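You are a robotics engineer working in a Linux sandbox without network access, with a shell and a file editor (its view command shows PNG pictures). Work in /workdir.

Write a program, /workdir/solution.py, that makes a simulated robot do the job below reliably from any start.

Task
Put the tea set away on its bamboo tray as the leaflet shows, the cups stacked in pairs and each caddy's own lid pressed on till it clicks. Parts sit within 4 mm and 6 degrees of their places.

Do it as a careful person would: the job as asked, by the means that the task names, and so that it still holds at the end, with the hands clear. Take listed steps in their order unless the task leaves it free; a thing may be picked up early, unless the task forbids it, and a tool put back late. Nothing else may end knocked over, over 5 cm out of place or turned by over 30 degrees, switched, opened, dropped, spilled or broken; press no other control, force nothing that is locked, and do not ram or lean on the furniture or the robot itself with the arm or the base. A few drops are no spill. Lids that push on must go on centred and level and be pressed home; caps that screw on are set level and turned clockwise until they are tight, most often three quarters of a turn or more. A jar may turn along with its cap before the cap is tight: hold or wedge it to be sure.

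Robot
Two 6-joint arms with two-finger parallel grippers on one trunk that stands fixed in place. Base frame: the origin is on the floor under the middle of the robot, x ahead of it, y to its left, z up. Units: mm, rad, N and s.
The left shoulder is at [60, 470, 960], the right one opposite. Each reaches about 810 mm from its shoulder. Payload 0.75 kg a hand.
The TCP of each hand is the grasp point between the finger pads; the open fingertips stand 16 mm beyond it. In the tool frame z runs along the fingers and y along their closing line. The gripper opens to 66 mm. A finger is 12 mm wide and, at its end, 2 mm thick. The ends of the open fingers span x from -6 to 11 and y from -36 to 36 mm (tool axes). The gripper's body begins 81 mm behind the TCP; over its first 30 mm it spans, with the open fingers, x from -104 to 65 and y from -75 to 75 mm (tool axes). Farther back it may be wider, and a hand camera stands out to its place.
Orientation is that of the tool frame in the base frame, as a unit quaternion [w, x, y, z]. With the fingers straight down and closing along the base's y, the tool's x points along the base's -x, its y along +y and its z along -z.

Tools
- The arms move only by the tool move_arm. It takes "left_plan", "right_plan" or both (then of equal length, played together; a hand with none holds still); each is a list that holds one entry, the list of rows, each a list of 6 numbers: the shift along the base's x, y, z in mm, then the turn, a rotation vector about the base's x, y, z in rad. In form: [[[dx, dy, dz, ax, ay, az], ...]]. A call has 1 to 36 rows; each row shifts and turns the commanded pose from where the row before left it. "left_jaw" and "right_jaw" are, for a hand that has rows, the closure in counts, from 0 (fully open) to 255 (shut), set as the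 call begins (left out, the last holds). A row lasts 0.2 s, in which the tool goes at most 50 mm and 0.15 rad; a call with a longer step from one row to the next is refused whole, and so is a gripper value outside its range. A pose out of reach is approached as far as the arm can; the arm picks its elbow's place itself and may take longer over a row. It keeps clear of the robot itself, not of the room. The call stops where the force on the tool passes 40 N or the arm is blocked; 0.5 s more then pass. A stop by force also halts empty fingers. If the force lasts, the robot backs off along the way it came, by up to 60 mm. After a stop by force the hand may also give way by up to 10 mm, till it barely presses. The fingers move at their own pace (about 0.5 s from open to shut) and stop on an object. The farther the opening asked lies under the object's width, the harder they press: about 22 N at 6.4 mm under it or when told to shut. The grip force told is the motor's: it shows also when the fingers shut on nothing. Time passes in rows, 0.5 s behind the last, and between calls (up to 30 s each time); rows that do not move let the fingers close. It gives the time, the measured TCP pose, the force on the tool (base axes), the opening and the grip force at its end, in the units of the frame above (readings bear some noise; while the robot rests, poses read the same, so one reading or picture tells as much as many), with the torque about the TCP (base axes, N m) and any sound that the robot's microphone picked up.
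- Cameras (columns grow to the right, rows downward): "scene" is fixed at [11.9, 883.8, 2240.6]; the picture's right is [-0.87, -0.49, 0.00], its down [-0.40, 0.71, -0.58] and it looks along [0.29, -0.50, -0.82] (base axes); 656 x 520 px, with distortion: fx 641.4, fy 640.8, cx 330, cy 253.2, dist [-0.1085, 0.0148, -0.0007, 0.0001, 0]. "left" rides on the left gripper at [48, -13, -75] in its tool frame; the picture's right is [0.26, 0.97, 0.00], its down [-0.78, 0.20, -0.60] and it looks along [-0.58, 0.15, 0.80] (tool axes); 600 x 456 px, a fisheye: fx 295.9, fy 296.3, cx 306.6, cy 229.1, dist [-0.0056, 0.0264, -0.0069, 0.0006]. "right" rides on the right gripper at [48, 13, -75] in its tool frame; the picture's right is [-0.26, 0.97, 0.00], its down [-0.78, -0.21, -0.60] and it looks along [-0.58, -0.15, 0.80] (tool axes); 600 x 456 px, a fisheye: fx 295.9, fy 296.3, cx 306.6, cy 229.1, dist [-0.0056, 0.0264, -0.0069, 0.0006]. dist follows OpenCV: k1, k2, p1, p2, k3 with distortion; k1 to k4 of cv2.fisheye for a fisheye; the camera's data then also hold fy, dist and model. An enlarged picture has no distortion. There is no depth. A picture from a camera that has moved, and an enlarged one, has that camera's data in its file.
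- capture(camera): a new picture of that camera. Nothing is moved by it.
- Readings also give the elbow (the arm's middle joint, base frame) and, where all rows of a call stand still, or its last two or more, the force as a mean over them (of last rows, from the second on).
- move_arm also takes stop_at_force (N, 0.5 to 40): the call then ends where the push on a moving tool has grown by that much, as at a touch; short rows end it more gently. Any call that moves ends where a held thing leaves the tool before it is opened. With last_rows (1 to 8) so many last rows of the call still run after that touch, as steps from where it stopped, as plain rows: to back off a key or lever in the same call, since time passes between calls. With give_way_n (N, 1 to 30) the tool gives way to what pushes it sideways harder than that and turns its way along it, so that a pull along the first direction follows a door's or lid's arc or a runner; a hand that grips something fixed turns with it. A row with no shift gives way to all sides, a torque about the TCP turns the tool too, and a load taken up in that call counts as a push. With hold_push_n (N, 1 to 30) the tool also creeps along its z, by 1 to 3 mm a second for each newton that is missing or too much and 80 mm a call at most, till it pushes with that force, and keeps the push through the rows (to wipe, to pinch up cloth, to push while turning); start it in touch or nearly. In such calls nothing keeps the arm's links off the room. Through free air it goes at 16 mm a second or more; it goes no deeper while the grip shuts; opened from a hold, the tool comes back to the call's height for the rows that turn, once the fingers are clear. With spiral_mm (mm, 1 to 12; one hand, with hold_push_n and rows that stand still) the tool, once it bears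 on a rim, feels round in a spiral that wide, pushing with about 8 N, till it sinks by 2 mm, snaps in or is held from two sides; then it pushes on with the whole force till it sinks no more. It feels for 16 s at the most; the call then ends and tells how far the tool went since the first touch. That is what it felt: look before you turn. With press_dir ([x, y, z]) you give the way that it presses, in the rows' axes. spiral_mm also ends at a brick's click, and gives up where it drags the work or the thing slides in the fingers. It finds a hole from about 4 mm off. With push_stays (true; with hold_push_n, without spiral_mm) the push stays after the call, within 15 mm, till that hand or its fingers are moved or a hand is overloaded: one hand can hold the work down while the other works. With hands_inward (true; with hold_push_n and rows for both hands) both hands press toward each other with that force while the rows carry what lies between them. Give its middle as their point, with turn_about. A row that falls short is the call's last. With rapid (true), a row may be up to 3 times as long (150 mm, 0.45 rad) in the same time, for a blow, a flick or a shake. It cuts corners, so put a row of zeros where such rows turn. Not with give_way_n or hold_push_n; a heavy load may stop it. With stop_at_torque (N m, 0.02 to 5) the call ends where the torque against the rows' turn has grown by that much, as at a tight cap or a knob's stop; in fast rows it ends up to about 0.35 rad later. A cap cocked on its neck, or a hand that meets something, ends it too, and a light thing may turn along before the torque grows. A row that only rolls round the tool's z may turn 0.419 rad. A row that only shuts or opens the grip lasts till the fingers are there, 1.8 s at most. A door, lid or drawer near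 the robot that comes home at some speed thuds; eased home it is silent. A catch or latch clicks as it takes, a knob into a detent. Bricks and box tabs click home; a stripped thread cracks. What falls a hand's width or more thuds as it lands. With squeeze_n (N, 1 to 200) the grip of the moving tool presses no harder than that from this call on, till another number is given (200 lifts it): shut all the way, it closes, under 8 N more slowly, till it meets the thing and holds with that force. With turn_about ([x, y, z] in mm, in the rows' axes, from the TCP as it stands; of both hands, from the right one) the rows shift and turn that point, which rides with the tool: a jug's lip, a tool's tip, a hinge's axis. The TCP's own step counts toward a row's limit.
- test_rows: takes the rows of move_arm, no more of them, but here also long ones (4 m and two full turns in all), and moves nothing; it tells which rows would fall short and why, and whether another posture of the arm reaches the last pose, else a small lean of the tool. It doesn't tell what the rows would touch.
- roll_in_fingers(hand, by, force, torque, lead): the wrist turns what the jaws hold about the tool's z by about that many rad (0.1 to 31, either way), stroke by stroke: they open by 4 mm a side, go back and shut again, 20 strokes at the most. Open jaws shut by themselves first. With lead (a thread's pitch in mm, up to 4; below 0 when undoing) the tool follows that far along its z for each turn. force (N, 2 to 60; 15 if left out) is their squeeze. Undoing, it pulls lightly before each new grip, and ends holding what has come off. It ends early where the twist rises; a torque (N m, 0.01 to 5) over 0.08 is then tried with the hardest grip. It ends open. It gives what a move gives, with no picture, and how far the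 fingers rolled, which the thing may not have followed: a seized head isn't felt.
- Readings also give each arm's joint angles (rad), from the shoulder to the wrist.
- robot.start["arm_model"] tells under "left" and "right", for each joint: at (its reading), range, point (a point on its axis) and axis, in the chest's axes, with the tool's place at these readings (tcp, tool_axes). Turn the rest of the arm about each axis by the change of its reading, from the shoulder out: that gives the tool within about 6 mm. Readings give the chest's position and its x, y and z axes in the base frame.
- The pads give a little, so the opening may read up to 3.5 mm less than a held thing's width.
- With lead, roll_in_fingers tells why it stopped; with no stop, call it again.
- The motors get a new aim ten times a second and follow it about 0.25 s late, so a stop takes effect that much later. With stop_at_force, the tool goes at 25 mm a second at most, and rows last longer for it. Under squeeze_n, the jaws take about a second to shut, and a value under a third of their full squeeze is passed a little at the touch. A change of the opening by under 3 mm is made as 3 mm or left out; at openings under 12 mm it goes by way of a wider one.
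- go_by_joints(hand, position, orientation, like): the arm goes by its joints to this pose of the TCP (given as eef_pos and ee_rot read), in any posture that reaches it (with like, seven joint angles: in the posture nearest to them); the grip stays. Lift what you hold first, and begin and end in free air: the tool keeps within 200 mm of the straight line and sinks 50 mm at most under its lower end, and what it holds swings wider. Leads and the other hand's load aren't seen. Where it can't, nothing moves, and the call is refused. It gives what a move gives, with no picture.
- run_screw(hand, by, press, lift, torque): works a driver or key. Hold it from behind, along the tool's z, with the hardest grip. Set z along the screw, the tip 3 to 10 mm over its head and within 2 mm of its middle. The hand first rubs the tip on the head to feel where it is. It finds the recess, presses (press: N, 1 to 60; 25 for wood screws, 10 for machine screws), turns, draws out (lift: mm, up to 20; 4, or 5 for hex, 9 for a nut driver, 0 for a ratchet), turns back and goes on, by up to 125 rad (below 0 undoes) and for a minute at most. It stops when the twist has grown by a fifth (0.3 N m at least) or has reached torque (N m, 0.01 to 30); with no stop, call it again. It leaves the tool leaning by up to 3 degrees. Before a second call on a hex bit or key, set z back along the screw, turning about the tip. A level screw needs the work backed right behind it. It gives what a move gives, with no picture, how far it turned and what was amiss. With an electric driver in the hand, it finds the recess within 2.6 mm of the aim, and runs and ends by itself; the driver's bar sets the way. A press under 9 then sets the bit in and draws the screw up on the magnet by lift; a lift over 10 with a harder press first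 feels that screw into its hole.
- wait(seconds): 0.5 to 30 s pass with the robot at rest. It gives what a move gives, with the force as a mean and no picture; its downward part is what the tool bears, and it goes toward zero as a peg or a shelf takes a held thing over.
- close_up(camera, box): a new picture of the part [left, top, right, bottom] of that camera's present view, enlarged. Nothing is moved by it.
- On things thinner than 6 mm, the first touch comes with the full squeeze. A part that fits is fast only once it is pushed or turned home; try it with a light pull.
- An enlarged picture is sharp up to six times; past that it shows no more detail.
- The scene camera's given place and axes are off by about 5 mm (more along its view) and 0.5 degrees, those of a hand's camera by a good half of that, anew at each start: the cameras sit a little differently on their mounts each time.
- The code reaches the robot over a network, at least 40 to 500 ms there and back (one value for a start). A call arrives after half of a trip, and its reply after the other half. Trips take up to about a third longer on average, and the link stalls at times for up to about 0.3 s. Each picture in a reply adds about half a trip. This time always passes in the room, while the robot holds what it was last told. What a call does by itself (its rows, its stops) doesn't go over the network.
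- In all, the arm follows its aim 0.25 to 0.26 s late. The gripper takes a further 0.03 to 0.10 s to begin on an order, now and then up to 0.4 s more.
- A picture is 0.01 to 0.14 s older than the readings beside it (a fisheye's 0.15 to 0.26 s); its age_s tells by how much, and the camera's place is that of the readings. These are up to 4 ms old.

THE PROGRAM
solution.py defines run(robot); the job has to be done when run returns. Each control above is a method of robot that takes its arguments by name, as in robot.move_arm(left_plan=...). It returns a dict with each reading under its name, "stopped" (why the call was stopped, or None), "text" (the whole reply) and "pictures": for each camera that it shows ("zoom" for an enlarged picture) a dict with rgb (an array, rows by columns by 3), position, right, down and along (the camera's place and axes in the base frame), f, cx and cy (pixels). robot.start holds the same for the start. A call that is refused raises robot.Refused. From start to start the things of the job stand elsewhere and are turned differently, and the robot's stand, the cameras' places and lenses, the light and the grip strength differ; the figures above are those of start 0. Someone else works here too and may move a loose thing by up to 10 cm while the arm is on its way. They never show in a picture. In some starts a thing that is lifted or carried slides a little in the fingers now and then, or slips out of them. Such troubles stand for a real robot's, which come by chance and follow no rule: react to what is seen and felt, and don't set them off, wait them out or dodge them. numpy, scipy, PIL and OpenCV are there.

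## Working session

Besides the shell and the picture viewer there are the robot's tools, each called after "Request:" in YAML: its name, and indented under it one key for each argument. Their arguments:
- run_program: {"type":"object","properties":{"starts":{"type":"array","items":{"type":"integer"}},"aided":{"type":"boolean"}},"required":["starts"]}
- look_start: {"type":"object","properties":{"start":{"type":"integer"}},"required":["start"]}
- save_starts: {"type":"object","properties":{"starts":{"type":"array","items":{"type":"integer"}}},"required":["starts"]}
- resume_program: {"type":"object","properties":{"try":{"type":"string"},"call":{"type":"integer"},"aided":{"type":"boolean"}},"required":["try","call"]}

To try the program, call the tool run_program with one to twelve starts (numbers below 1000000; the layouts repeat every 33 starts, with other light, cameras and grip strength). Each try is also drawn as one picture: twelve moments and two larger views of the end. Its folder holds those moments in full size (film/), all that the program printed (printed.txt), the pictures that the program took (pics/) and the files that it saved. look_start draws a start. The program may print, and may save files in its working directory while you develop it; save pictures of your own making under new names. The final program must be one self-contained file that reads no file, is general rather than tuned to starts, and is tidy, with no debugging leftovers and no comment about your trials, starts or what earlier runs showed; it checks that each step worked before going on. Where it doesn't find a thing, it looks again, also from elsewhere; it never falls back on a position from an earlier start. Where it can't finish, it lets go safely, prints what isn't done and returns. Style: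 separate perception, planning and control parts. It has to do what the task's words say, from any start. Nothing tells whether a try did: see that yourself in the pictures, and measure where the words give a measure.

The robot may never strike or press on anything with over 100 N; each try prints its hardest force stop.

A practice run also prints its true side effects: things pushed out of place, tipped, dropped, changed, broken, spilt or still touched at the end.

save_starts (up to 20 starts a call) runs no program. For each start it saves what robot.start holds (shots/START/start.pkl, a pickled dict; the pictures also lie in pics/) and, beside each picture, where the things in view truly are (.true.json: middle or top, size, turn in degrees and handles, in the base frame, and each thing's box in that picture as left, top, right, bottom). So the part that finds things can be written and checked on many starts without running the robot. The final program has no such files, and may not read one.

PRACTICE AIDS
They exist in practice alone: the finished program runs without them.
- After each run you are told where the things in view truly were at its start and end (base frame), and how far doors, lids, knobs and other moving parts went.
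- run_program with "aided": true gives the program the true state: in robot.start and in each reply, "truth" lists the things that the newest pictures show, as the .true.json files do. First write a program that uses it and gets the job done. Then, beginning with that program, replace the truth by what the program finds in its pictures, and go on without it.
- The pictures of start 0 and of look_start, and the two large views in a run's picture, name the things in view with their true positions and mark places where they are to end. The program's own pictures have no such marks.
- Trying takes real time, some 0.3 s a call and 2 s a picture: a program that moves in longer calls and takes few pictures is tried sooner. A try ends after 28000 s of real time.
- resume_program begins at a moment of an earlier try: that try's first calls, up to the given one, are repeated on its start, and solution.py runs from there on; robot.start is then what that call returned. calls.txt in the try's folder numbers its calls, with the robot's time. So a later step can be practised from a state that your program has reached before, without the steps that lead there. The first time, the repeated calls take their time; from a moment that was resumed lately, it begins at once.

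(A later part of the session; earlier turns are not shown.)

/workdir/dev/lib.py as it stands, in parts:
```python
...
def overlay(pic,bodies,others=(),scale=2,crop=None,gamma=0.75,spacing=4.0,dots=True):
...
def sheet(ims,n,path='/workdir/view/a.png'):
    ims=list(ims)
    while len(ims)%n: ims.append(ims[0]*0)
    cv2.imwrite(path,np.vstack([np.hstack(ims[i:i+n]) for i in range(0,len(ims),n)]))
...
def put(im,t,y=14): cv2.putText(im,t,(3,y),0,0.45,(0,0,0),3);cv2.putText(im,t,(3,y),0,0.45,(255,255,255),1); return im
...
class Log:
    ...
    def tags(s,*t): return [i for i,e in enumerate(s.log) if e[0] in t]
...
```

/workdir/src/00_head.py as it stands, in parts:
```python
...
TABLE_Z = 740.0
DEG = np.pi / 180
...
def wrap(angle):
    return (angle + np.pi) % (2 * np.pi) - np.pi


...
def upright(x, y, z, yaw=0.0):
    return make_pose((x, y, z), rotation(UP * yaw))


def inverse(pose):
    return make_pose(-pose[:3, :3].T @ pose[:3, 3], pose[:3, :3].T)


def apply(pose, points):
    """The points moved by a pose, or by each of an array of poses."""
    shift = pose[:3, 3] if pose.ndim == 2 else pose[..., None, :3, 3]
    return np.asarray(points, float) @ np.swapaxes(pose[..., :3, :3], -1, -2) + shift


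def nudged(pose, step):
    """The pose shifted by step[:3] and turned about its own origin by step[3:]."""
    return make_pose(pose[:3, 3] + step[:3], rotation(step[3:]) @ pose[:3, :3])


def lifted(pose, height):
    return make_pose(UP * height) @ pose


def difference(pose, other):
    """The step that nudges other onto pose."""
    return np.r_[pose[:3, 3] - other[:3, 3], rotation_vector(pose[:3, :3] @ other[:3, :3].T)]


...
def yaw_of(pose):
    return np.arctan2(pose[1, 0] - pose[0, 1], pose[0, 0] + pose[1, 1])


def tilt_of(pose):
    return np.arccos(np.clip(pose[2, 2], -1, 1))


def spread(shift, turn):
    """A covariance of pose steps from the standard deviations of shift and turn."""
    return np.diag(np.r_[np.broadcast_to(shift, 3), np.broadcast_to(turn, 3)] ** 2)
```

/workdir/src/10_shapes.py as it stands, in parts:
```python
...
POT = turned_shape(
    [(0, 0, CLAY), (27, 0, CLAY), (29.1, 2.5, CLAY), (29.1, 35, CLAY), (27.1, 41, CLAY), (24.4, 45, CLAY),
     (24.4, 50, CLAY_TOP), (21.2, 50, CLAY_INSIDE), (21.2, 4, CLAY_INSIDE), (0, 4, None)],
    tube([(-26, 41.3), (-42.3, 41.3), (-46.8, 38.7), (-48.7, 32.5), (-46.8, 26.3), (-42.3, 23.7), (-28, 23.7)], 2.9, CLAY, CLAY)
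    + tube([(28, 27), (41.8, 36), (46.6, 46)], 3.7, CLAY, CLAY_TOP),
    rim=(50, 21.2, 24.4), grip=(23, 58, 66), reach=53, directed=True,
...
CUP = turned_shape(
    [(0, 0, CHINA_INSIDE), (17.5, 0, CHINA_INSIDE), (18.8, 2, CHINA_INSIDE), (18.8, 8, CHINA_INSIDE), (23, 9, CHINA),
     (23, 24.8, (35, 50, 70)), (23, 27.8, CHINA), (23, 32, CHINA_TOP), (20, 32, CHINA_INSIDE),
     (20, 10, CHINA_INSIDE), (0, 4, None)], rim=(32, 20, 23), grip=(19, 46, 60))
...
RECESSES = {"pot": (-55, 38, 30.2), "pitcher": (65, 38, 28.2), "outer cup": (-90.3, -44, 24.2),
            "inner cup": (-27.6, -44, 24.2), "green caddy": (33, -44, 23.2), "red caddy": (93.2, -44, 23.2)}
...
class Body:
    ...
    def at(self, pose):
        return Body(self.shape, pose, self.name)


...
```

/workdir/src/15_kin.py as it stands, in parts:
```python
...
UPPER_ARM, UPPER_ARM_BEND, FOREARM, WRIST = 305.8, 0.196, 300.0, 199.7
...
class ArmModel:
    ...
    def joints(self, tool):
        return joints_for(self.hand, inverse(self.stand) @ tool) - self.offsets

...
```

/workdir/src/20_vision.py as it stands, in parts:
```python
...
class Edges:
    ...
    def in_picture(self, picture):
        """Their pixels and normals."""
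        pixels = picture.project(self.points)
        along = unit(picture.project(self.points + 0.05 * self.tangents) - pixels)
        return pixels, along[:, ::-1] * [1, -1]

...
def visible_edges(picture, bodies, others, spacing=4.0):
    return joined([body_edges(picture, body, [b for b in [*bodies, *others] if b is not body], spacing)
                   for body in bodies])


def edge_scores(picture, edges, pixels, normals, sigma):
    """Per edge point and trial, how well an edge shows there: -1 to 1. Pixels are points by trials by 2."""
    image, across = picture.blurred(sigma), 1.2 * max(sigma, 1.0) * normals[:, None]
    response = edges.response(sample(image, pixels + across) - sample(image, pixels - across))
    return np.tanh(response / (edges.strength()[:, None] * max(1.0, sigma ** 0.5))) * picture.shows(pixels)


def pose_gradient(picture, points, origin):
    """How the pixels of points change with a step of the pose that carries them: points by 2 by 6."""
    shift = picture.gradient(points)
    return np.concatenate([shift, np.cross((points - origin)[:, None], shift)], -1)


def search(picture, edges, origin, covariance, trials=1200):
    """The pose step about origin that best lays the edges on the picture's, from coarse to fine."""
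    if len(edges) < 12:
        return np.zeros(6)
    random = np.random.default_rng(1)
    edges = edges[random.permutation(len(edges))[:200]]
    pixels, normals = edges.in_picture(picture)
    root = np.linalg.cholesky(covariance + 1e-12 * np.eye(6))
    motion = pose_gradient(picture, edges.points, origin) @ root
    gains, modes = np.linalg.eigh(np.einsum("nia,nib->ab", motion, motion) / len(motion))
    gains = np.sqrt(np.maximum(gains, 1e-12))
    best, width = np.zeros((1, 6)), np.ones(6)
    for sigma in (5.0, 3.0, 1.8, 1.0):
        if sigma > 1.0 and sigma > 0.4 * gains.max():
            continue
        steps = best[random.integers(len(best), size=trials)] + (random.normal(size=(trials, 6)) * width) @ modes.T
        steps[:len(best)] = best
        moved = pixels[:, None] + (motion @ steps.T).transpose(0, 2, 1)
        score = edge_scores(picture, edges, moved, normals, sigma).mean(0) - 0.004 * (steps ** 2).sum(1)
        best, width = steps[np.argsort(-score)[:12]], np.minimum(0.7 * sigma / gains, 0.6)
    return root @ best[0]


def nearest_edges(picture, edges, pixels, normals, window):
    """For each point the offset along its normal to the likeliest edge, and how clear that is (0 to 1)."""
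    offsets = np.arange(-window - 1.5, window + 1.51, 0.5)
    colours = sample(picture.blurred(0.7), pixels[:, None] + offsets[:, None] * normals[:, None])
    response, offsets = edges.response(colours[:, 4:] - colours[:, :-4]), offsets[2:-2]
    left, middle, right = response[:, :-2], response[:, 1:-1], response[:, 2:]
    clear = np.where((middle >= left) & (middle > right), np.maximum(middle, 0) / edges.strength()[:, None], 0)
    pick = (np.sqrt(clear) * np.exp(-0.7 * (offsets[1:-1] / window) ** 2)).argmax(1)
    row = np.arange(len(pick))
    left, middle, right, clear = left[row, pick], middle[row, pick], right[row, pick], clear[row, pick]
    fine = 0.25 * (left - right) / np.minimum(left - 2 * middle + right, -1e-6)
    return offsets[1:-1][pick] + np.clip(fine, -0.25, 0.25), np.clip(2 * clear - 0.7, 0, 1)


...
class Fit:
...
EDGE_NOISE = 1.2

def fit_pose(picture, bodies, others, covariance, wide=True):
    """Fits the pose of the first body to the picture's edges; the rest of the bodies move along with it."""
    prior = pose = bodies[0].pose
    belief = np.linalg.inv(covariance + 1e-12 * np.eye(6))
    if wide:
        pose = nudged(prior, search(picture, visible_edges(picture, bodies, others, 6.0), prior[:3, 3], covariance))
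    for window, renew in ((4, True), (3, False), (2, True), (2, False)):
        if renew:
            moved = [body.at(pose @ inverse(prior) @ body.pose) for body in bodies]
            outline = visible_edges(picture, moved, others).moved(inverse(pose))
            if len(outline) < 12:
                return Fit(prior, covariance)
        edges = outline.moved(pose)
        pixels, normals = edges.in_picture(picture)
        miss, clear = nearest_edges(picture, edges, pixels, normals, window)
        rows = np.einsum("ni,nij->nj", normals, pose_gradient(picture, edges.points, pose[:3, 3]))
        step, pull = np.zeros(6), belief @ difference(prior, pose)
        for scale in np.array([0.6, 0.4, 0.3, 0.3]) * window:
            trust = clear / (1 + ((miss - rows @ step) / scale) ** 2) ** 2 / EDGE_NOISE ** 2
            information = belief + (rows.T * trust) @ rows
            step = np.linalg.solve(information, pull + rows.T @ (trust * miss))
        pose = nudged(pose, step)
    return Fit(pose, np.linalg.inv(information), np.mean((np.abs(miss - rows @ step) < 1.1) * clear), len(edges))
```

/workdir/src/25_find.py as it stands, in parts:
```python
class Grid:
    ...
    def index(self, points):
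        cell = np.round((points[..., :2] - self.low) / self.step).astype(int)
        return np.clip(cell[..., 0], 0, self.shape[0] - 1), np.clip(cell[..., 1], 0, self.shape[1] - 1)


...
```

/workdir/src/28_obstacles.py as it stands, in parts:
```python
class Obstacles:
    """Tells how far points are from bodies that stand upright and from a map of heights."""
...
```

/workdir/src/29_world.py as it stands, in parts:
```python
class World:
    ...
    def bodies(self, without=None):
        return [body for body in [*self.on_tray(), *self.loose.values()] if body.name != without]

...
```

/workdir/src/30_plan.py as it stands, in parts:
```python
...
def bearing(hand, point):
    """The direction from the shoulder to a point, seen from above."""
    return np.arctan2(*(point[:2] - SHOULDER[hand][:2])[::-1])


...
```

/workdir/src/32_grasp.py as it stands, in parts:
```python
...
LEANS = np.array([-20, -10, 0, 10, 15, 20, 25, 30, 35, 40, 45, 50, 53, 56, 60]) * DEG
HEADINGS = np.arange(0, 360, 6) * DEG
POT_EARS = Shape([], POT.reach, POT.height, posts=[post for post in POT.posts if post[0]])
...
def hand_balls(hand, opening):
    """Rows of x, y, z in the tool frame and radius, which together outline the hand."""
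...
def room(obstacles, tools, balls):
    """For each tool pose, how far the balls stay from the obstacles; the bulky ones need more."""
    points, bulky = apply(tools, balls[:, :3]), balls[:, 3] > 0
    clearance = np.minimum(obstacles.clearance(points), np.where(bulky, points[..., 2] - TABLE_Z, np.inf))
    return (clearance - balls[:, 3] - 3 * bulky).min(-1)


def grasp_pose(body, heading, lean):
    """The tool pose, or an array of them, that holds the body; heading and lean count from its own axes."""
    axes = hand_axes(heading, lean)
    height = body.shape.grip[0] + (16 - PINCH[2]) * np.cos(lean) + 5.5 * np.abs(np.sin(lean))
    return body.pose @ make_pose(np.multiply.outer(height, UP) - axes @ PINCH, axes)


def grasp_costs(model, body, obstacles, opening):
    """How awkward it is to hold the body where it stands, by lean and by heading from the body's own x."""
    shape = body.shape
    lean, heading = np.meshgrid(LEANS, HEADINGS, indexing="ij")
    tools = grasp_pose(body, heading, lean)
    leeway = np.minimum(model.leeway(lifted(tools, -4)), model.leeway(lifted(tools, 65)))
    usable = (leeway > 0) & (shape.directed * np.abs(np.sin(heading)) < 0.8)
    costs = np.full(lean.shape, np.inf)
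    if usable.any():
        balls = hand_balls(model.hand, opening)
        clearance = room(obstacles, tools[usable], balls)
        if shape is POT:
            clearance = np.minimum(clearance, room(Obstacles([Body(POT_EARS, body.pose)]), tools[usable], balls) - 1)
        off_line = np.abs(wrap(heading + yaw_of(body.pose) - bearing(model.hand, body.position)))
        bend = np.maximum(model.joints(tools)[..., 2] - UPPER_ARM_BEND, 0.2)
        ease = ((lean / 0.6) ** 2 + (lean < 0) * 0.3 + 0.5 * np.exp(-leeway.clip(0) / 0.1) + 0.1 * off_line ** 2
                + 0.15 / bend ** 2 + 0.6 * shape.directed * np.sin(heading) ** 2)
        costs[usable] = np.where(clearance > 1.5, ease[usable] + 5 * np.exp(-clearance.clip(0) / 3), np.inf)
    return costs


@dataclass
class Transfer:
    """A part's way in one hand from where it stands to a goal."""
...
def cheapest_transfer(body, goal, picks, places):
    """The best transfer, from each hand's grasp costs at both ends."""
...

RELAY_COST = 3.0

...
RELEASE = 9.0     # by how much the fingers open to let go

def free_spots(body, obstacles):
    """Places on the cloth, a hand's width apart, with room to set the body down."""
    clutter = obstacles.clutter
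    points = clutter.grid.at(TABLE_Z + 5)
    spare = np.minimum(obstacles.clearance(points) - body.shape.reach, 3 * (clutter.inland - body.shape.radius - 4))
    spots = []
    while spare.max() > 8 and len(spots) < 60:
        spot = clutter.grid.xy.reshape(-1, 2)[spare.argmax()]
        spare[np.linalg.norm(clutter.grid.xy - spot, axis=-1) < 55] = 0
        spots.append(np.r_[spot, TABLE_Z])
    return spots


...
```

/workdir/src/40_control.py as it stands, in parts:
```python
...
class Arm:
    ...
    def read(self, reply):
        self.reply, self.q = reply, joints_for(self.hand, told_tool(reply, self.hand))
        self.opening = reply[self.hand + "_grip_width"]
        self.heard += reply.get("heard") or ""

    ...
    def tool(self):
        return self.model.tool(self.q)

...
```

View /workdir/view/a.png

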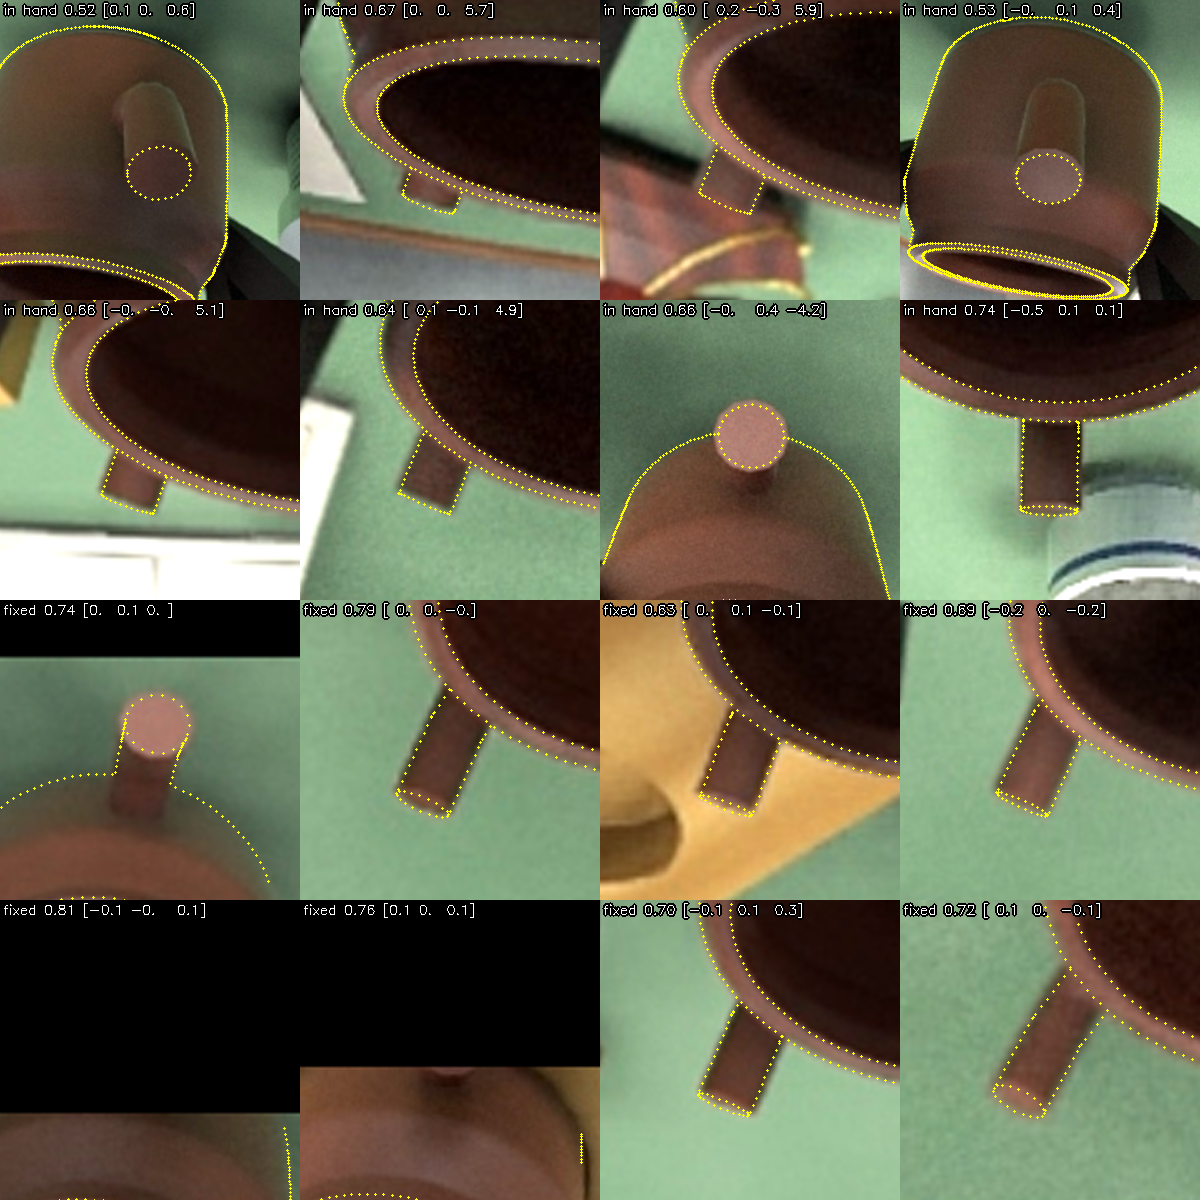

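```bash
cd /workdir && sed -i 's/(46.6, 46)\], 3.7, CLAY, CLAY_TOP)/(46.6, 46)], 3.9, CLAY, CLAY_TOP)/' src/10_shapes.py; tail -n 12 runs/017_start3/notes.txt | cut -c1-150; echo; grep -n -B3 -A3 "mishap" runs/017_start8/notes.txt | cut -c1-150 | head -50
cat > dev/t36.py <<'E'
exec(open('/workdir/dev/lib.py').read())
import collections
acc=collections.defaultdict(list)
for s in (0,1,3,4,6,7,8,9):
    L=Log('017_start%d'%s)
    for i in L.tags('locate','in hand','seated','base','tray'):
        e=L.log[i]; acc[(e[0],e[2][1][0][3])].append((e[2][3]['support'],e[2][3]['count']))
for k,v in sorted(acc.items()):
    v=np.array(v); print(k,len(v),np.percentile(v[:,0],[0,10,50,100]).round(2),np.percentile(v[:,1],[0,50]))
E
python dev/t36.py
```

```text
    try: _run(Spy(robot))
         ~~~~^^^^^^^^^^^^
  File "solution.py", line 1806, in run
    Job(robot).work()
    ~~~~~~~~~~~~~~~^^
  File "solution.py", line 1792, in work
    self.free_hands()
    ~~~~~~~~~~~~~~~^^
  File "solution.py", line 1783, in free_hands
    raise GivenUp("holding")
<run_path>.GivenUp: holding


127-126 #253 plan inner cup left lean 10 cost 4.1 goal [453.  26. 750.]
128-127 #255 locate sup 0.58 n 171 [-0.6 -0.3 0.2 | -0.1 -0.1 -0.0] 0
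129-128 #258 locate sup 0.40 n 232 [-0.8 0.8 1.9 | -0.1 -0.4 -0.0] 0
130:129 #258 mishap the inner cup is not where it was
131-130 #290 stock ['inner top cup']
132-131 #319 stock ['inner top cup']
133-132 #349 stock ['inner top cup']
--
172-171 #448 tray sup 0.39 n 597 [-2.4 -2.4 -0.5 | -0.2 0.0 1.0]
173-172 #457 hover [0.5 1.6 4.7 | 1.3 -1.0 0.0]
174-173 #458 entered [1.8 3.2 7.6 | 0.6 -0.6 0.2]
175:174 #459 mishap the inner cup does not go into its seat
176-Traceback (most recent call last):
177-  File "solution.py", line 1853, in run
178-    try: _run(Spy(robot))
('base', 'green caddy') 14 [0.14 0.2  0.3  0.59] [ 87. 135.]
('base', 'infuser') 14 [0.42 0.49 0.55 0.65] [ 97. 115.]
('base', 'outer cup') 22 [0.53 0.6  0.69 0.83] [121. 145.]
('base', 'pot') 14 [0.36 0.39 0.49 0.55] [155.  165.5]
('base', 'red caddy') 10 [0.37 0.41 0.43 0.55] [ 79. 121.]
('in hand', 'green caddy') 15 [0.5  0.52 0.55 0.75] [277. 283.]
('in hand', 'green lid') 19 [0.48 0.53 0.68 0.73] [191. 197.]
('in hand', 'infuser') 21 [0.55 0.6  0.73 0.82] [223. 234.]
('in hand', 'outer cup') 93 [0.57 0.64 0.73 0.95] [216. 266.]
('in hand', 'pitcher') 30 [0.12 0.4  0.51 0.66] [166. 223.]
('in hand', 'pot') 31 [0.37 0.43 0.51 0.74] [263. 329.]
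('in hand', 'pot lid') 23 [0.49 0.54 0.61 0.71] [114. 130.]
('in hand', 'red caddy') 17 [0.46 0.48 0.55 0.72] [244. 290.]
('in hand', 'red lid') 17 [0.46 0.54 0.7  0.81] [189. 196.]
('locate', 'green caddy') 12 [0.   0.5  0.57 0.73] [179.  209.5]
('locate', 'green lid') 10 [0.58 0.62 0.71 0.82] [153.  175.5]
('locate', 'infuser') 14 [0.41 0.46 0.51 0.67] [183. 213.]
('locate', 'outer cup') 62 [0.05 0.75 0.85 0.94] [155. 190.]
('locate', 'pitcher') 32 [0.01 0.65 0.74 0.85] [123. 136.]
('locate', 'pot') 32 [0.   0.56 0.67 0.8 ] [187. 230.]
('locate', 'pot lid') 17 [0.51 0.54 0.66 0.76] [125. 143.]
('locate', 'red caddy') 13 [0.52 0.6  0.65 0.74] [169. 206.]
('locate', 'red lid') 13 [0.66 0.7  0.8  0.84] [150. 165.]
('seated', 'green caddy') 5 [0.41 0.46 0.54 0.63] [182. 190.]
('seated', 'green lid') 15 [0.48 0.5  0.57 0.65] [141. 168.]
('seated', 'infuser') 7 [0.62 0.63 0.67 0.8 ] [172. 177.]
('seated', 'outer cup') 27 [0.57 0.73 0.79 0.89] [190. 225.]
('seated', 'pitcher') 7 [0.44 0.53 0.6  0.68] [143. 165.]
('seated', 'pot') 8 [0.52 0.56 0.61 0.75] [187.  229.5]
('seated', 'pot lid') 7 [0.47 0.49 0.58 0.63] [130. 148.]
('seated', 'red caddy') 5 [0.55 0.56 0.59 0.64] [153. 196.]
('seated', 'red lid') 15 [0.5  0.51 0.56 0.68] [136. 152.]
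('tray', 'tray') 272 [0.37 0.51 0.64 0.96] [200.  683.5]
```

```bash
cd /workdir && grep -v "^ " runs/017_start3/notes.txt | tail -n 12 | cut -c1-130; sed -n 115,128p runs/017_start8/notes.txt | cut -c1-130
cat > dev/t37.py <<'E'
exec(open('/workdir/dev/lib.py').read())
ims=[]
def add(L,i):
    v=L[i]; ims.append(put(overlay(v[0],v[1],v[2],crop=380,scale=2),'%s %d %s %.2f'%(L.dir[-6:],i,L.log[i][0],v[3]['support'])))
L=Log('017_start3'); add(L,L.tags('in hand')[-1])
L=Log('017_start8'); add(L,[i for i in L.tags('seated') if i<126][-1]); add(L,128)
for s in (0,4,6,7,9):
    L=Log('017_start%d'%s)
    for i in L.tags('base'):
        if L.log[i][2][3]['support']<0.26 and len(ims)<8: add(L,i)
sheet(ims,4)
E
python dev/t37.py
```

```text
17 #82 plan pitcher left lean 0 cost 7.2 goal [324.  -8. 740.]
18 #84 locate sup 0.76 n 127 [-0.3 -0.3 1.0 | -0.0 0.2 -0.4] 0
19 #84 plan pitcher left lean 0 cost 7.1 goal [324.  -8. 740.]
20 #86 locate sup 0.74 n 126 [0.0 -0.0 0.0 | 0.0 -0.0 0.0] 0
21 #89 locate sup 0.68 n 145 [0.2 0.4 -0.4 | 0.0 0.0 -0.2] 0
22 #91 grasp [-0.4 0.7 -0.1 | 0.2 0.6 -0.1]
23 #92 closed 51.9 23.1
24 #94 in hand sup 0.12 n 169 [0.8 -1.5 -2.1 | 2.6 0.1 0.3]
25 #94 mishap the pitcher has shifted in the fingers
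Traceback (most recent call last):
<run_path>.GivenUp: holding

114 #237 tray sup 0.65 n 782 [-0.5 -0.1 -2.2 | 0.0 0.1 -0.1]
115 #240 hover [0.5 -0.1 1.6 | -0.2 -0.4 0.1]
116 #241 in hand sup 0.78 n 268 [-0.0 0.0 0.1 | 0.0 -0.0 0.0]
117 #241 tray sup 0.64 n 788 [0.8 -0.1 -0.5 | 0.1 0.0 -0.1]
118 #244 hover [-0.1 -0.4 -1.4 | 0.1 -0.1 0.0]
119 #245 entered [0.6 -0.8 -3.8 | -0.2 -0.1 0.0]
120 #246 lowered [1.1 -1.4 8.0 | -0.3 -0.2 -0.2]
121 #247 borne 2 [0.9 -1.2 7.9 | -0.3 -0.2 -0.2]
122 #248 borne 4 [0.6 -0.8 7.0 | -0.3 -0.1 -0.3]
123 #249 borne 6 [-2.4 1.1 3.2 | 0.1 0.4 -0.4]
124 #253 tray sup 0.56 n 1010 [-0.1 0.1 0.5 | 0.1 0.1 0.1]
125 #253 seated sup 0.57 n 190 [-0.8 -0.7 3.8 | 2.4 -2.2 0.0]
126 #253 plan inner cup left lean 10 cost 4.1 goal [453.  26. 750.]
127 #255 locate sup 0.58 n 171 [-0.6 -0.3 0.2 | -0.1 -0.1 -0.0] 0
```

View /workdir/view/a.png

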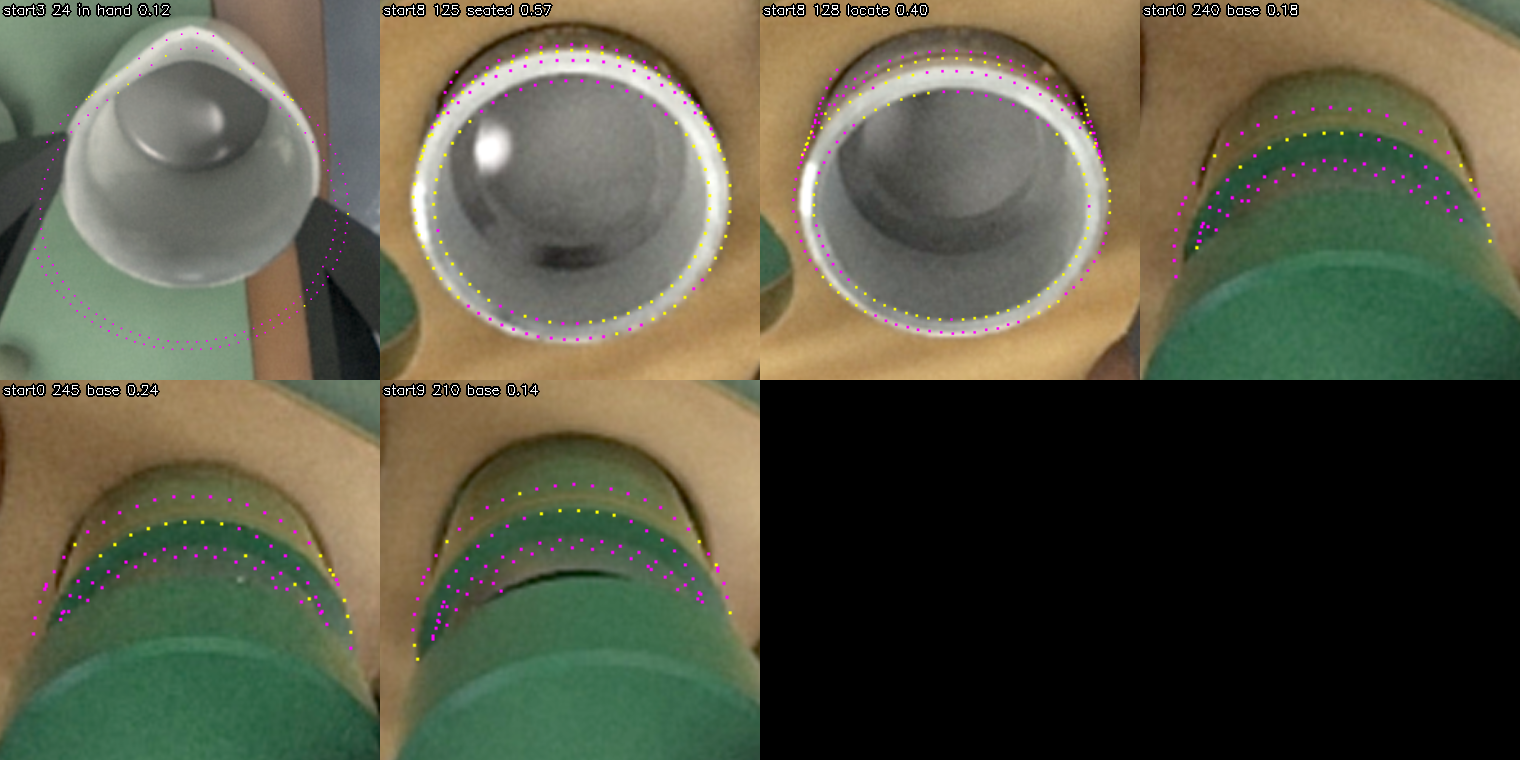

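```bash
cd /workdir && tail -qn1 runs/017_start*/printed.txt; cp src/20_vision.py dev/old_vision.py; python - <<'E'
s=open('src/20_vision.py').read()
a=s.index("def search("); b=s.index("def nearest_edges(")
s=s[:a]+'''def search(picture, edges, origin, covariance, trials=1200):
    """A few different pose steps about origin that lay the edges well on the picture's, from coarse to fine."""
    random = np.random.default_rng(1)
    edges = edges[random.permutation(len(edges))[:160]]
    pixels, normals = edges.in_picture(picture)
    root = np.linalg.cholesky(covariance + 1e-12 * np.eye(6))
    motion = pose_gradient(picture, edges.points, origin) @ root
    gains, modes = np.linalg.eigh(np.einsum("nia,nib->ab", motion, motion) / len(motion))
    gains = np.sqrt(np.maximum(gains, 1e-12))
    best, width = np.zeros((1, 6)), np.ones(6)
    for sigma in (5.0, 3.0, 1.8, 1.0):
        if sigma > 1.0 and sigma > 0.4 * gains.max():
            continue
        steps = best[random.integers(len(best), size=trials)] + (random.normal(size=(trials, 6)) * width) @ modes.T
        steps[:len(best)] = best
        moved = pixels[:, None] + (motion @ steps.T).transpose(0, 2, 1)
        score = edge_scores(picture, edges, moved, normals, sigma).mean(0) - 0.004 * (steps ** 2).sum(1)
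        best = []
        for _ in range(8):
            best.append(steps[score.argmax()])
            score[np.linalg.norm((steps - best[-1]) @ modes * gains, axis=1) < 1.5 * sigma] -= 2
        best, width = np.array(best), np.minimum(0.7 * sigma / gains, 0.6)
    return best[:4] @ root.T


'''+s[b:]
a=s.index("def fit_pose(")
s=s[:a]+'''def refine(picture, outline, pose, prior, belief, windows):
    """Draws an outline, given in its own frame, onto the nearest edges within ever narrower windows."""
    for window in windows:
        edges = outline.moved(pose)
        pixels, normals = edges.in_picture(picture)
        miss, clear = nearest_edges(picture, edges, pixels, normals, window)
        rows = np.einsum("ni,nij->nj", normals, pose_gradient(picture, edges.points, pose[:3, 3]))
        step, pull = np.zeros(6), belief @ difference(prior, pose)
        for scale in np.array([0.6, 0.4, 0.3, 0.3]) * window:
            trust = clear / (1 + ((miss - rows @ step) / scale) ** 2) ** 2 / EDGE_NOISE ** 2
            information = belief + (rows.T * trust) @ rows
            step = np.linalg.solve(information, pull + rows.T @ (trust * miss))
        pose = nudged(pose, step)
    return Fit(pose, np.linalg.inv(information), np.mean((np.abs(miss - rows @ step) < 1.1) * clear), len(edges))


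def fit_pose(picture, bodies, others, covariance, wide=True):
    """Fits the pose of the first body to the picture's edges; the rest of the bodies move along with it."""
    prior, belief = bodies[0].pose, np.linalg.inv(covariance + 1e-12 * np.eye(6))

    def worth(fit):
        step = difference(fit.pose, prior)
        return fit.support - 0.003 * step @ belief @ step

    fit = Fit(prior, covariance)
    for windows in ((4, 3, 2), (3, 2, 2)) if wide else ((4, 3), (2, 2)):
        moved = [body.at(fit.pose @ inverse(prior) @ body.pose) for body in bodies]
        edges, starts = visible_edges(picture, moved, others), [fit.pose]
        if len(edges) < 12:
            return Fit(prior, covariance)
        if wide and not fit.count:
            starts += [nudged(prior, step) for step in search(picture, edges, prior[:3, 3], covariance)]
        outline = edges.moved(inverse(fit.pose))
        fit = max((refine(picture, outline, start, prior, belief, windows) for start in starts), key=worth)
    return fit
'''
open('src/20_vision.py','w').write(s)
E
cat > dev/t38.py <<'E'
exec(open('/workdir/dev/lib.py').read())
new=fit_pose; ns=dict(globals()); exec(open('/workdir/dev/old_vision.py').read(),ns); old=ns['fit_pose']
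import collections
rng=np.random.default_rng(0); acc=collections.defaultdict(list)
for s in (0,4,6,7,8,9):
    L=Log('017_start%d'%s)
    for i in L.tags('locate','in hand','seated')[::3]:
        if L.log[i][2][3]['support']<0.35: continue
        v=L[i]; t=L.log[i][0]; b=v[1][0]; d=b.shape.directed; p=v[0]
        if t=='locate': cov=spread((5,5,1.5),(.01,.01,3*DEG*d))
        elif t=='seated': cov=spread((1.5,1.5,3),(.03,.03,.05*d))
        else:
            R=np.kron(np.eye(2),p.tool[:3,:3]); cov=R@spread(np.array([1,.6,1])*3,np.array([.01,.025,.01])*3)@R.T
        ref=new(p,[b],v[2],cov)
        for k in range(2):
            pr=b.at(nudged(ref.pose,rng.multivariate_normal(np.zeros(6),cov))); row=[]
            for f in (old,new):
                t0=time.process_time(); r=f(p,[pr],v[2],cov); row+=[r.support>ref.support-0.08,time.process_time()-t0]
            acc[t].append(row)
for k,v in acc.items(): print(k,len(v),np.mean(v,0))
L=Log('017_start8'); v=L[125]; tr=L[124][1][0].pose
f=new(v[0],[Body(CUP,tr@upright(*RECESSES['inner cup'][:2],10))],v[2],spread((1.5,1.5,3),(.03,.03,0))); print(f.support,(inverse(tr)@f.pose)[:3,3])
E
python dev/t38.py
```

```text
calls 567 pics 171 cpu 143
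calls 238 pics 70 cpu 45
calls 95 pics 38 cpu 44
calls 482 pics 134 cpu 81
calls 508 pics 127 cpu 91
calls 427 pics 122 cpu 74
calls 461 pics 132 cpu 92
calls 477 pics 133 cpu 82
locate 140 [1.   0.06 0.99 0.08]
in hand 160 [0.96 0.1  0.97 0.1 ]
seated 42 [0.98 0.05 0.93 0.06]
0.5831442152627984 [-28.3  -44.75  13.97]
```

```bash
cd /workdir && cat > dev/t39.py <<'E'
exec(open('/workdir/dev/lib.py').read())
L=Log('017_start8'); v=L[125]; tr=L[124][1][0].pose; ims=[]
for cov in (spread((1.5,1.5,.3),(.003,.003,0)),spread((1.5,1.5,3),(.03,.03,0)),spread((3,3,5),(.1,.1,0)),spread((3,3,5),(.2,.2,0))):
    f=fit_pose(v[0],[Body(CUP,tr@upright(*RECESSES['inner cup'][:2],10))],v[2],cov); o=inverse(tr)@f.pose; print(f.support,apply(o,[[0,0,0],[0,0,32]]),tilt_of(o)/DEG)
    ims.append(put(overlay(v[0],[Body(CUP,f.pose)],v[2],crop=380,scale=3),'%.2f'%f.support))
sheet(ims,4)
E
python dev/t39.py; ls runs/017_start8; grep -i "cup" runs/017_start8/printed.txt | head
```

```text
0.3915343915343915 [[-29.61 -45.97   9.99]
 [-29.62 -45.98  41.99]] 0.026990914075562658
0.5831442152627984 [[-28.3  -44.75  13.97]
 [-29.62 -46.07  45.92]] 3.342471617712112
0.7549335240791498 [[-25.99 -42.    13.3 ]
 [-29.69 -46.13  44.82]] 9.975388350428075
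0.7633128187180257 [[-25.78 -41.97  13.28]
 [-29.7  -46.1   44.77]] 10.253936643171627
calls.txt
film
film.png
log.pkl
notes.txt
pics
printed.txt
solution.py
Taking stock again: the inner cup is not where it was
Taking stock again: the inner cup does not go into its seat
```

View /workdir/view/a.png

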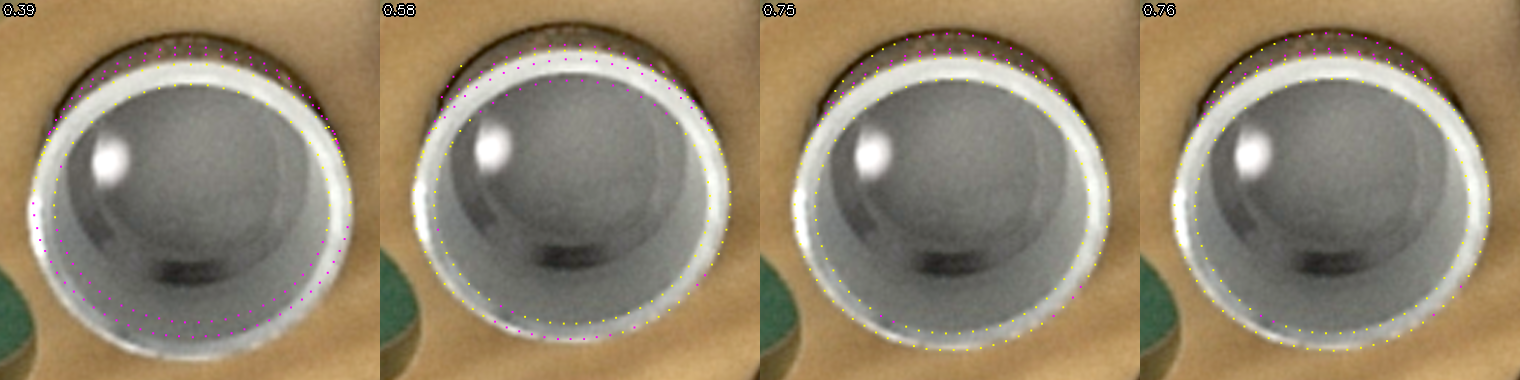

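```bash
cd /workdir; sed -i 's/for k in range(2):/for k in range(5):/; s/np.zeros(6),cov)))/np.zeros(6),2*cov)))/; /^L=Log(.017_start8/,$d' dev/t38.py && python dev/t38.py && sed -i 's/for _ in range(8):\n            best.append/XX/; s/< 1.5 \* sigma\] -= 2/< 0.9 * sigma] -= 2/; s/        for _ in range(8):/        for _ in range(12):/' src/20_vision.py && python dev/t38.py
```

```text
locate 350 [0.95 0.07 0.94 0.09]
in hand 400 [0.86 0.1  0.9  0.11]
seated 105 [0.9  0.06 0.71 0.08]
locate 350 [0.95 0.07 0.94 0.09]
in hand 400 [0.86 0.1  0.89 0.1 ]
seated 105 [0.91 0.05 0.71 0.06]
```

```bash
cd /workdir && sed -i 's/prior, belief = bodies\[0\].pose, np.linalg.inv(covariance + 1e-12 \* np.eye(6))/prior, belief = bodies[0].pose, np.linalg.inv(covariance + spread(0.01, 0.001))/' src/20_vision.py && grep -n "prior, belief =" src/20_vision.py && python dev/t38.py
```

```text
251:    prior, belief = bodies[0].pose, np.linalg.inv(covariance + spread(0.01, 0.001))
locate 350 [0.95 0.07 0.96 0.1 ]
in hand 400 [0.86 0.11 0.88 0.12]
seated 105 [0.91 0.06 0.92 0.07]
```

```bash
cd /workdir && cat dev/t20.py dev/t21.py dev/t22.py; python -c "
import json
for t in json.load(open('shots/1/pics/000_scene.true.json'))['things']: print({k:v for k,v in t.items() if k!='box'})" | cut -c1-220 | head -24
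```

```text
exec(open('/workdir/dev/lib.py').read())
Lg=pickle.load(open(glob.glob('/workdir/runs/008*/log.pkl')[0],'rb'))[12:]
C=np.array([e[2] for e in Lg]); J=np.array([np.array(e[3]['left_joint angles'])[[0,1,3,4,5,6]]*[-1,1,1,-1,1,-1] for e in Lg])
T=np.array([tool_at('left',c) for c in C])
def play(a,f):
    out=[];x=a[0]
    for v in a: x=np.clip(x,v-f,v+f); out.append(x)
    return np.array(out)
def score(A):
    res=[]
    for j in range(6):
        res.append(min((np.std(J[:,j]-play(A[:,j],f)),f) for f in np.arange(0,20)*1e-3))
    return np.array(res)*1000
def rq(x,s): return np.round(x/s)*s
def axes(R,s,order):
    a,b=order; u=unit(rq(R[:,a],s)); v=rq(R[:,b],s); v=unit(v-u*(u@v)); M=np.zeros((3,3)); M[:,a]=u; M[:,b]=v; c=3-a-b; M[:,c]=np.cross(M[:,(c+1)%3],M[:,(c+2)%3]); return M
H={'none':lambda R:R}
for s in (0.01,0.005,0.02,DEG,DEG/2):
    H['quat%.4f'%s]=lambda R,s=s:Rotation.from_quat(rq(Rotation.from_matrix(R).as_quat(),s)).as_matrix()
    H['rotvec%.4f'%s]=lambda R,s=s:rotation(rq(rotation_vector(R),s))
    H['mat%.4f'%s]=lambda R,s=s:(lambda u,_,v:u@v)(*np.linalg.svd(rq(R,s)))
    for o in ('xyz','zyx','XYZ','ZYZ','YXZ','ZXY'): H[o+'%.4f'%s]=lambda R,s=s,o=o:Rotation.from_euler(o,rq(Rotation.from_matrix(R).as_euler(o),s)).as_matrix()
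    for o in ((2,1),(2,0),(0,1),(1,2),(0,2)): H['axes%s%.4f'%(o,s)]=lambda R,s=s,o=o:axes(R,s,o)
out=[]
for n,fn in H.items():
    A=joints_for('left',np.array([make_pose(t[:3,3],fn(t[:3,:3])) for t in T])); r=score(A); out.append((r[2:,0].sum(),n,r.T))
for s,n,r in sorted(out,key=lambda o:o[0])[:6]: print(n,r[0],r[1])
exec(open('/workdir/dev/lib.py').read())
Lg=pickle.load(open(glob.glob('/workdir/runs/013*/log.pkl')[0],'rb'))
def f(v,s=1000,fmt='%3.0f'): return ' '.join(fmt%x for x in v*s)
for n in '01':
  E0=[e for e in Lg if e[0][0]==n]; jj=lambda e:np.array(e[2]['left_joint angles'])[[0,1,3,4,5,6]]*[-1,1,1,-1,1,-1]
  q0=jj(E0[0]); p0=np.array(E0[0][2]['left_eef_pos']); R=about_z(q0[0]); print(q0)
  for tag in (('zero','tiny'),('z',),('rad',),('tan',)):
    E=[e for e in E0 if e[0][2:] in tag]; J=np.array([jj(e)-q0 for e in E]); P=(np.array([e[2]['left_eef_pos'] for e in E])-p0-np.cumsum([e[1] for e in E],0))@R
    print(n,tag)
    for i in ((0,3,5) if tag[0]=='tan' else (1,2,4)): print('  q%d '%i,f(J[:,i]))
    for i in ((0,1) if tag[0]=='tan' else (0,2)): print('  e%s '%'rtz'[i],f(P[:,i],10))
exec(open('/workdir/dev/lib.py').read())
for d in sys.argv[1:]:
  L=Log(d)
  for hand in HANDS:
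    R=[]
    for c,h,q0,c0,C,q1,b,op,o,w,F in L.moves:
        if h!=hand or len(C)<3: continue
        A=np.vstack([c0,C]); last=A[-1]-A[max(-len(A),-5)]; tot=q1-q0
        s=np.where((np.abs(last)>0.012)&(np.abs(tot)>0.02)&(np.sign(last)==np.sign(tot))&(np.sign(A[-1]-A[-2])==np.sign(last)),np.sign(last),0)
        R.append(np.r_[s,C[-1]-q1,droop(h,q1)])
    R=np.array(R); out=[]
    for j in range(6):
        m=R[:,j]!=0; X=np.c_[R[m,j],np.ones(m.sum()),-R[m,12+j]]; y=R[m,6+j]
        if j in(0,3,4,5): X=X[:,:2]; y=y+R[m,12+j]
        for it in range(5):
            w=np.ones(len(y)) if it==0 else 1/np.sqrt(1+((y-X@p)/0.004)**2)
            p=np.linalg.lstsq(X*w[:,None],y*w,rcond=None)[0]
        out.append('f%.1f c%.1f%s s%.1f'%(p[0]*1e3,p[1]*1e3,' k%.2f'%p[2] if len(p)>2 else '',1480*np.median(np.abs(y-X@p))))
    print(d,hand,len(R),' | '.join(out))
{'name': 'bamboo tea tray', 'centre': [493.0, -55.0, 753.0], 'size': [254.0, 164.0, 26.0], 'yaw': -90.0, 'tilt': 0, 'foot_top_z': [740.0, 766.0]}
{'name': 'small clay pot', 'centre': [564.0, 199.0, 765.0], 'size': [101.0, 58.0, 50.0], 'yaw': -28.0, 'tilt': 0, 'foot_top_z': [740.0, 790.0]}
{'name': 'steel infuser', 'centre': [433.0, 174.0, 759.0], 'size': [48.0, 48.0, 39.0], 'yaw': -12.0, 'tilt': 0, 'foot_top_z': [740.0, 779.0]}
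{'name': 'clay pot lid', 'centre': [546.0, 293.0, 753.0], 'size': [48.0, 48.0, 26.0], 'yaw': 9.0, 'tilt': 0, 'foot_top_z': [740.0, 766.0]}
{'name': 'small pitcher', 'centre': [337.0, 130.0, 771.0], 'size': [54.0, 54.0, 62.0], 'yaw': -76.0, 'tilt': 0, 'foot_top_z': [740.0, 802.0]}
{'name': 'tasting cup', 'centre': [329.0, 260.0, 756.0], 'size': [46.0, 46.0, 32.0], 'yaw': 90.0, 'tilt': 0, 'foot_top_z': [740.0, 772.0]}
{'name': 'tasting cup', 'centre': [359.0, -152.0, 756.0], 'size': [46.0, 46.0, 32.0], 'yaw': -11.0, 'tilt': 0, 'foot_top_z': [740.0, 772.0]}
{'name': 'tasting cup', 'centre': [621.0, -76.0, 756.0], 'size': [46.0, 46.0, 32.0], 'yaw': 154.0, 'tilt': 0, 'foot_top_z': [740.0, 772.0]}
{'name': 'tasting cup', 'centre': [323.0, 46.0, 756.0], 'size': [46.0, 46.0, 32.0], 'yaw': 115.0, 'tilt': 0, 'foot_top_z': [740.0, 772.0]}
{'name': 'green caddy', 'centre': [329.0, -284.0, 771.0], 'size': [44.0, 44.0, 62.0], 'yaw': 147.0, 'tilt': 0, 'foot_top_z': [740.0, 802.0]}
{'name': 'red caddy', 'centre': [542.0, -297.0, 771.0], 'size': [44.0, 44.0, 62.0], 'yaw': -26.0, 'tilt': 0, 'foot_top_z': [740.0, 802.0]}
{'name': 'green caddy lid', 'centre': [444.0, -253.0, 748.0], 'size': [45.0, 45.0, 16.0], 'yaw': 77.0, 'tilt': 0, 'foot_top_z': [740.0, 756.0]}
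{'name': 'red caddy lid', 'centre': [665.0, -368.0, 748.0], 'size': [45.0, 45.0, 16.0], 'yaw': -12.0, 'tilt': 0, 'foot_top_z': [740.0, 756.0]}
{'name': 'battery candle', 'centre': [388.0, 365.0, 775.0], 'size': [22.0, 22.0, 70.0], 'yaw': -90.0, 'tilt': 0, 'foot_top_z': [740.0, 810.0]}
{'name': 'candle cup', 'centre': [373.0, 435.0, 757.0], 'size': [30.0, 30.0, 34.0], 'yaw': -90.0, 'tilt': 0, 'foot_top_z': [740.0, 774.0]}
```

```bash
cd /workdir && python - <<'E'
s=open('src/32_grasp.py').read()
a=s.index("def grasp_costs("); b=s.index("@dataclass\nclass Transfer")
s=s[:a]+'''def hold_costs(model, tools, obstacles, opening):
    """How awkward each tool pose is to come down to and to leave; infinite where the hand cannot be there."""
    lean, heading = np.arctan2(-tools[..., 2, 0], -tools[..., 2, 2]), np.arctan2(-tools[..., 0, 1], tools[..., 1, 1])
    leeway = np.minimum(model.leeway(lifted(tools, -4)), model.leeway(lifted(tools, 65)))
    usable = (leeway > 0) & (np.abs(lean) < 1.15) & (np.abs(tools[..., 2, 1]) < 0.3)
    balls, clearance = hand_balls(model.hand, opening), np.zeros(lean.shape)
    above = apply(tools[usable], balls[:, :3])[..., 2].min(-1) > TABLE_Z + 1.5
    clearance[usable] = above * room(obstacles, tools[usable], balls)
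    off_line = wrap(heading - bearing(model.hand, tools[..., :3, 3]))
    bend = np.maximum(model.joints(tools)[..., 2] - UPPER_ARM_BEND, 0.2)
    ease = ((lean / 0.6) ** 2 + (lean < -0.01) * 0.3 + 0.5 * np.exp(-leeway.clip(0) / 0.1) + 0.1 * off_line ** 2
            + 0.15 / bend ** 2 + 5 * np.exp(-clearance.clip(0) / 3))
    return np.where(clearance > 1.5, ease, np.inf)


def grasp_costs(model, body, obstacles, opening):
    """The cost of holding the body where it stands, by lean and by heading from the body's own x."""
    lean, heading = np.meshgrid(LEANS, HEADINGS, indexing="ij")
    tools, across = grasp_pose(body, heading, lean), body.shape.directed * np.sin(heading) ** 2
    costs = np.where(across < 0.64, hold_costs(model, tools, obstacles, opening) + 0.6 * across, np.inf)
    if body.shape is POT:
        clearance = room(Obstacles([Body(POT_EARS, body.pose)]), tools, hand_balls(model.hand, opening)) - 1
        costs = np.where(clearance > 1.5, costs + 5 * np.exp(-clearance.clip(0) / 3), np.inf)
    return costs


'''+s[b:]
a=s.index("RELAY_COST = 3.0"); b=s.index("def free_spots(")
s=s[:a]+'''def costs_by_hand(models, body, obstacles, opening):
    return {hand: grasp_costs(model, body, obstacles, opening) for hand, model in models.items()}


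def least(costs):
    return min(table.min() for table in costs.values())


def plan_transfer(models, body, goal, obstacles, picks=None):
    """The next transfer that brings the body to the goal: straight there, or to a free spot to take it anew.

    Given the costs of picking it up among other obstacles, the transfer is always one to a free spot.
    """
    shape, best = body.shape, Transfer(np.inf)
    places = costs_by_hand(models, body.at(goal), obstacles, shape.grip[1] + RELEASE)
    if picks is None:
        picks = costs_by_hand(models, body, obstacles, shape.grip[2])
        best = cheapest_transfer(body, goal, picks, places)
    if best.cost > RELAY_COST + least(picks) + 1.5 * least(places):
        for spot in free_spots(shape, obstacles):
            pose = upright(*spot, yaw_of(body.pose))
            there = costs_by_hand(models, body.at(pose), obstacles, shape.grip[2])
            for steps in range(len(HEADINGS)) if shape.directed else [0]:
                turned = pose @ upright(0, 0, 0, HEADINGS[steps])
                shifted = there if not shape.directed else {
                    hand: np.roll(table - 0.6 * np.sin(HEADINGS) ** 2, -steps, 1) for hand, table in there.items()}
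                first = cheapest_transfer(body, turned, picks, shifted)
                first.cost += (RELAY_COST + cheapest_transfer(body, goal, shifted, places).cost
                               + np.linalg.norm(spot - body.position) / 1000)
                best = min(best, first, key=lambda transfer: transfer.cost)
    return best


'''+s[b:]
open('src/32_grasp.py','w').write(s)
E
sed -n '/^def plan_transfer/,/^def pressing_pose/p' src/32_grasp.py | tail -22
```

```text
                    hand: np.roll(table - 0.6 * np.sin(HEADINGS) ** 2, -steps, 1) for hand, table in there.items()}
                first = cheapest_transfer(body, turned, picks, shifted)
                first.cost += (RELAY_COST + cheapest_transfer(body, goal, shifted, places).cost
                               + np.linalg.norm(spot - body.position) / 1000)
                best = min(best, first, key=lambda transfer: transfer.cost)
    return best


def free_spots(body, obstacles):
    """Places on the cloth, a hand's width apart, with room to set the body down."""
    clutter = obstacles.clutter
    points = clutter.grid.at(TABLE_Z + 5)
    spare = np.minimum(obstacles.clearance(points) - body.shape.reach, 3 * (clutter.inland - body.shape.radius - 4))
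    spots = []
    while spare.max() > 8 and len(spots) < 60:
        spot = clutter.grid.xy.reshape(-1, 2)[spare.argmax()]
        spare[np.linalg.norm(clutter.grid.xy - spot, axis=-1) < 55] = 0
        spots.append(np.r_[spot, TABLE_Z])
    return spots


def pressing_pose(models, point):
```

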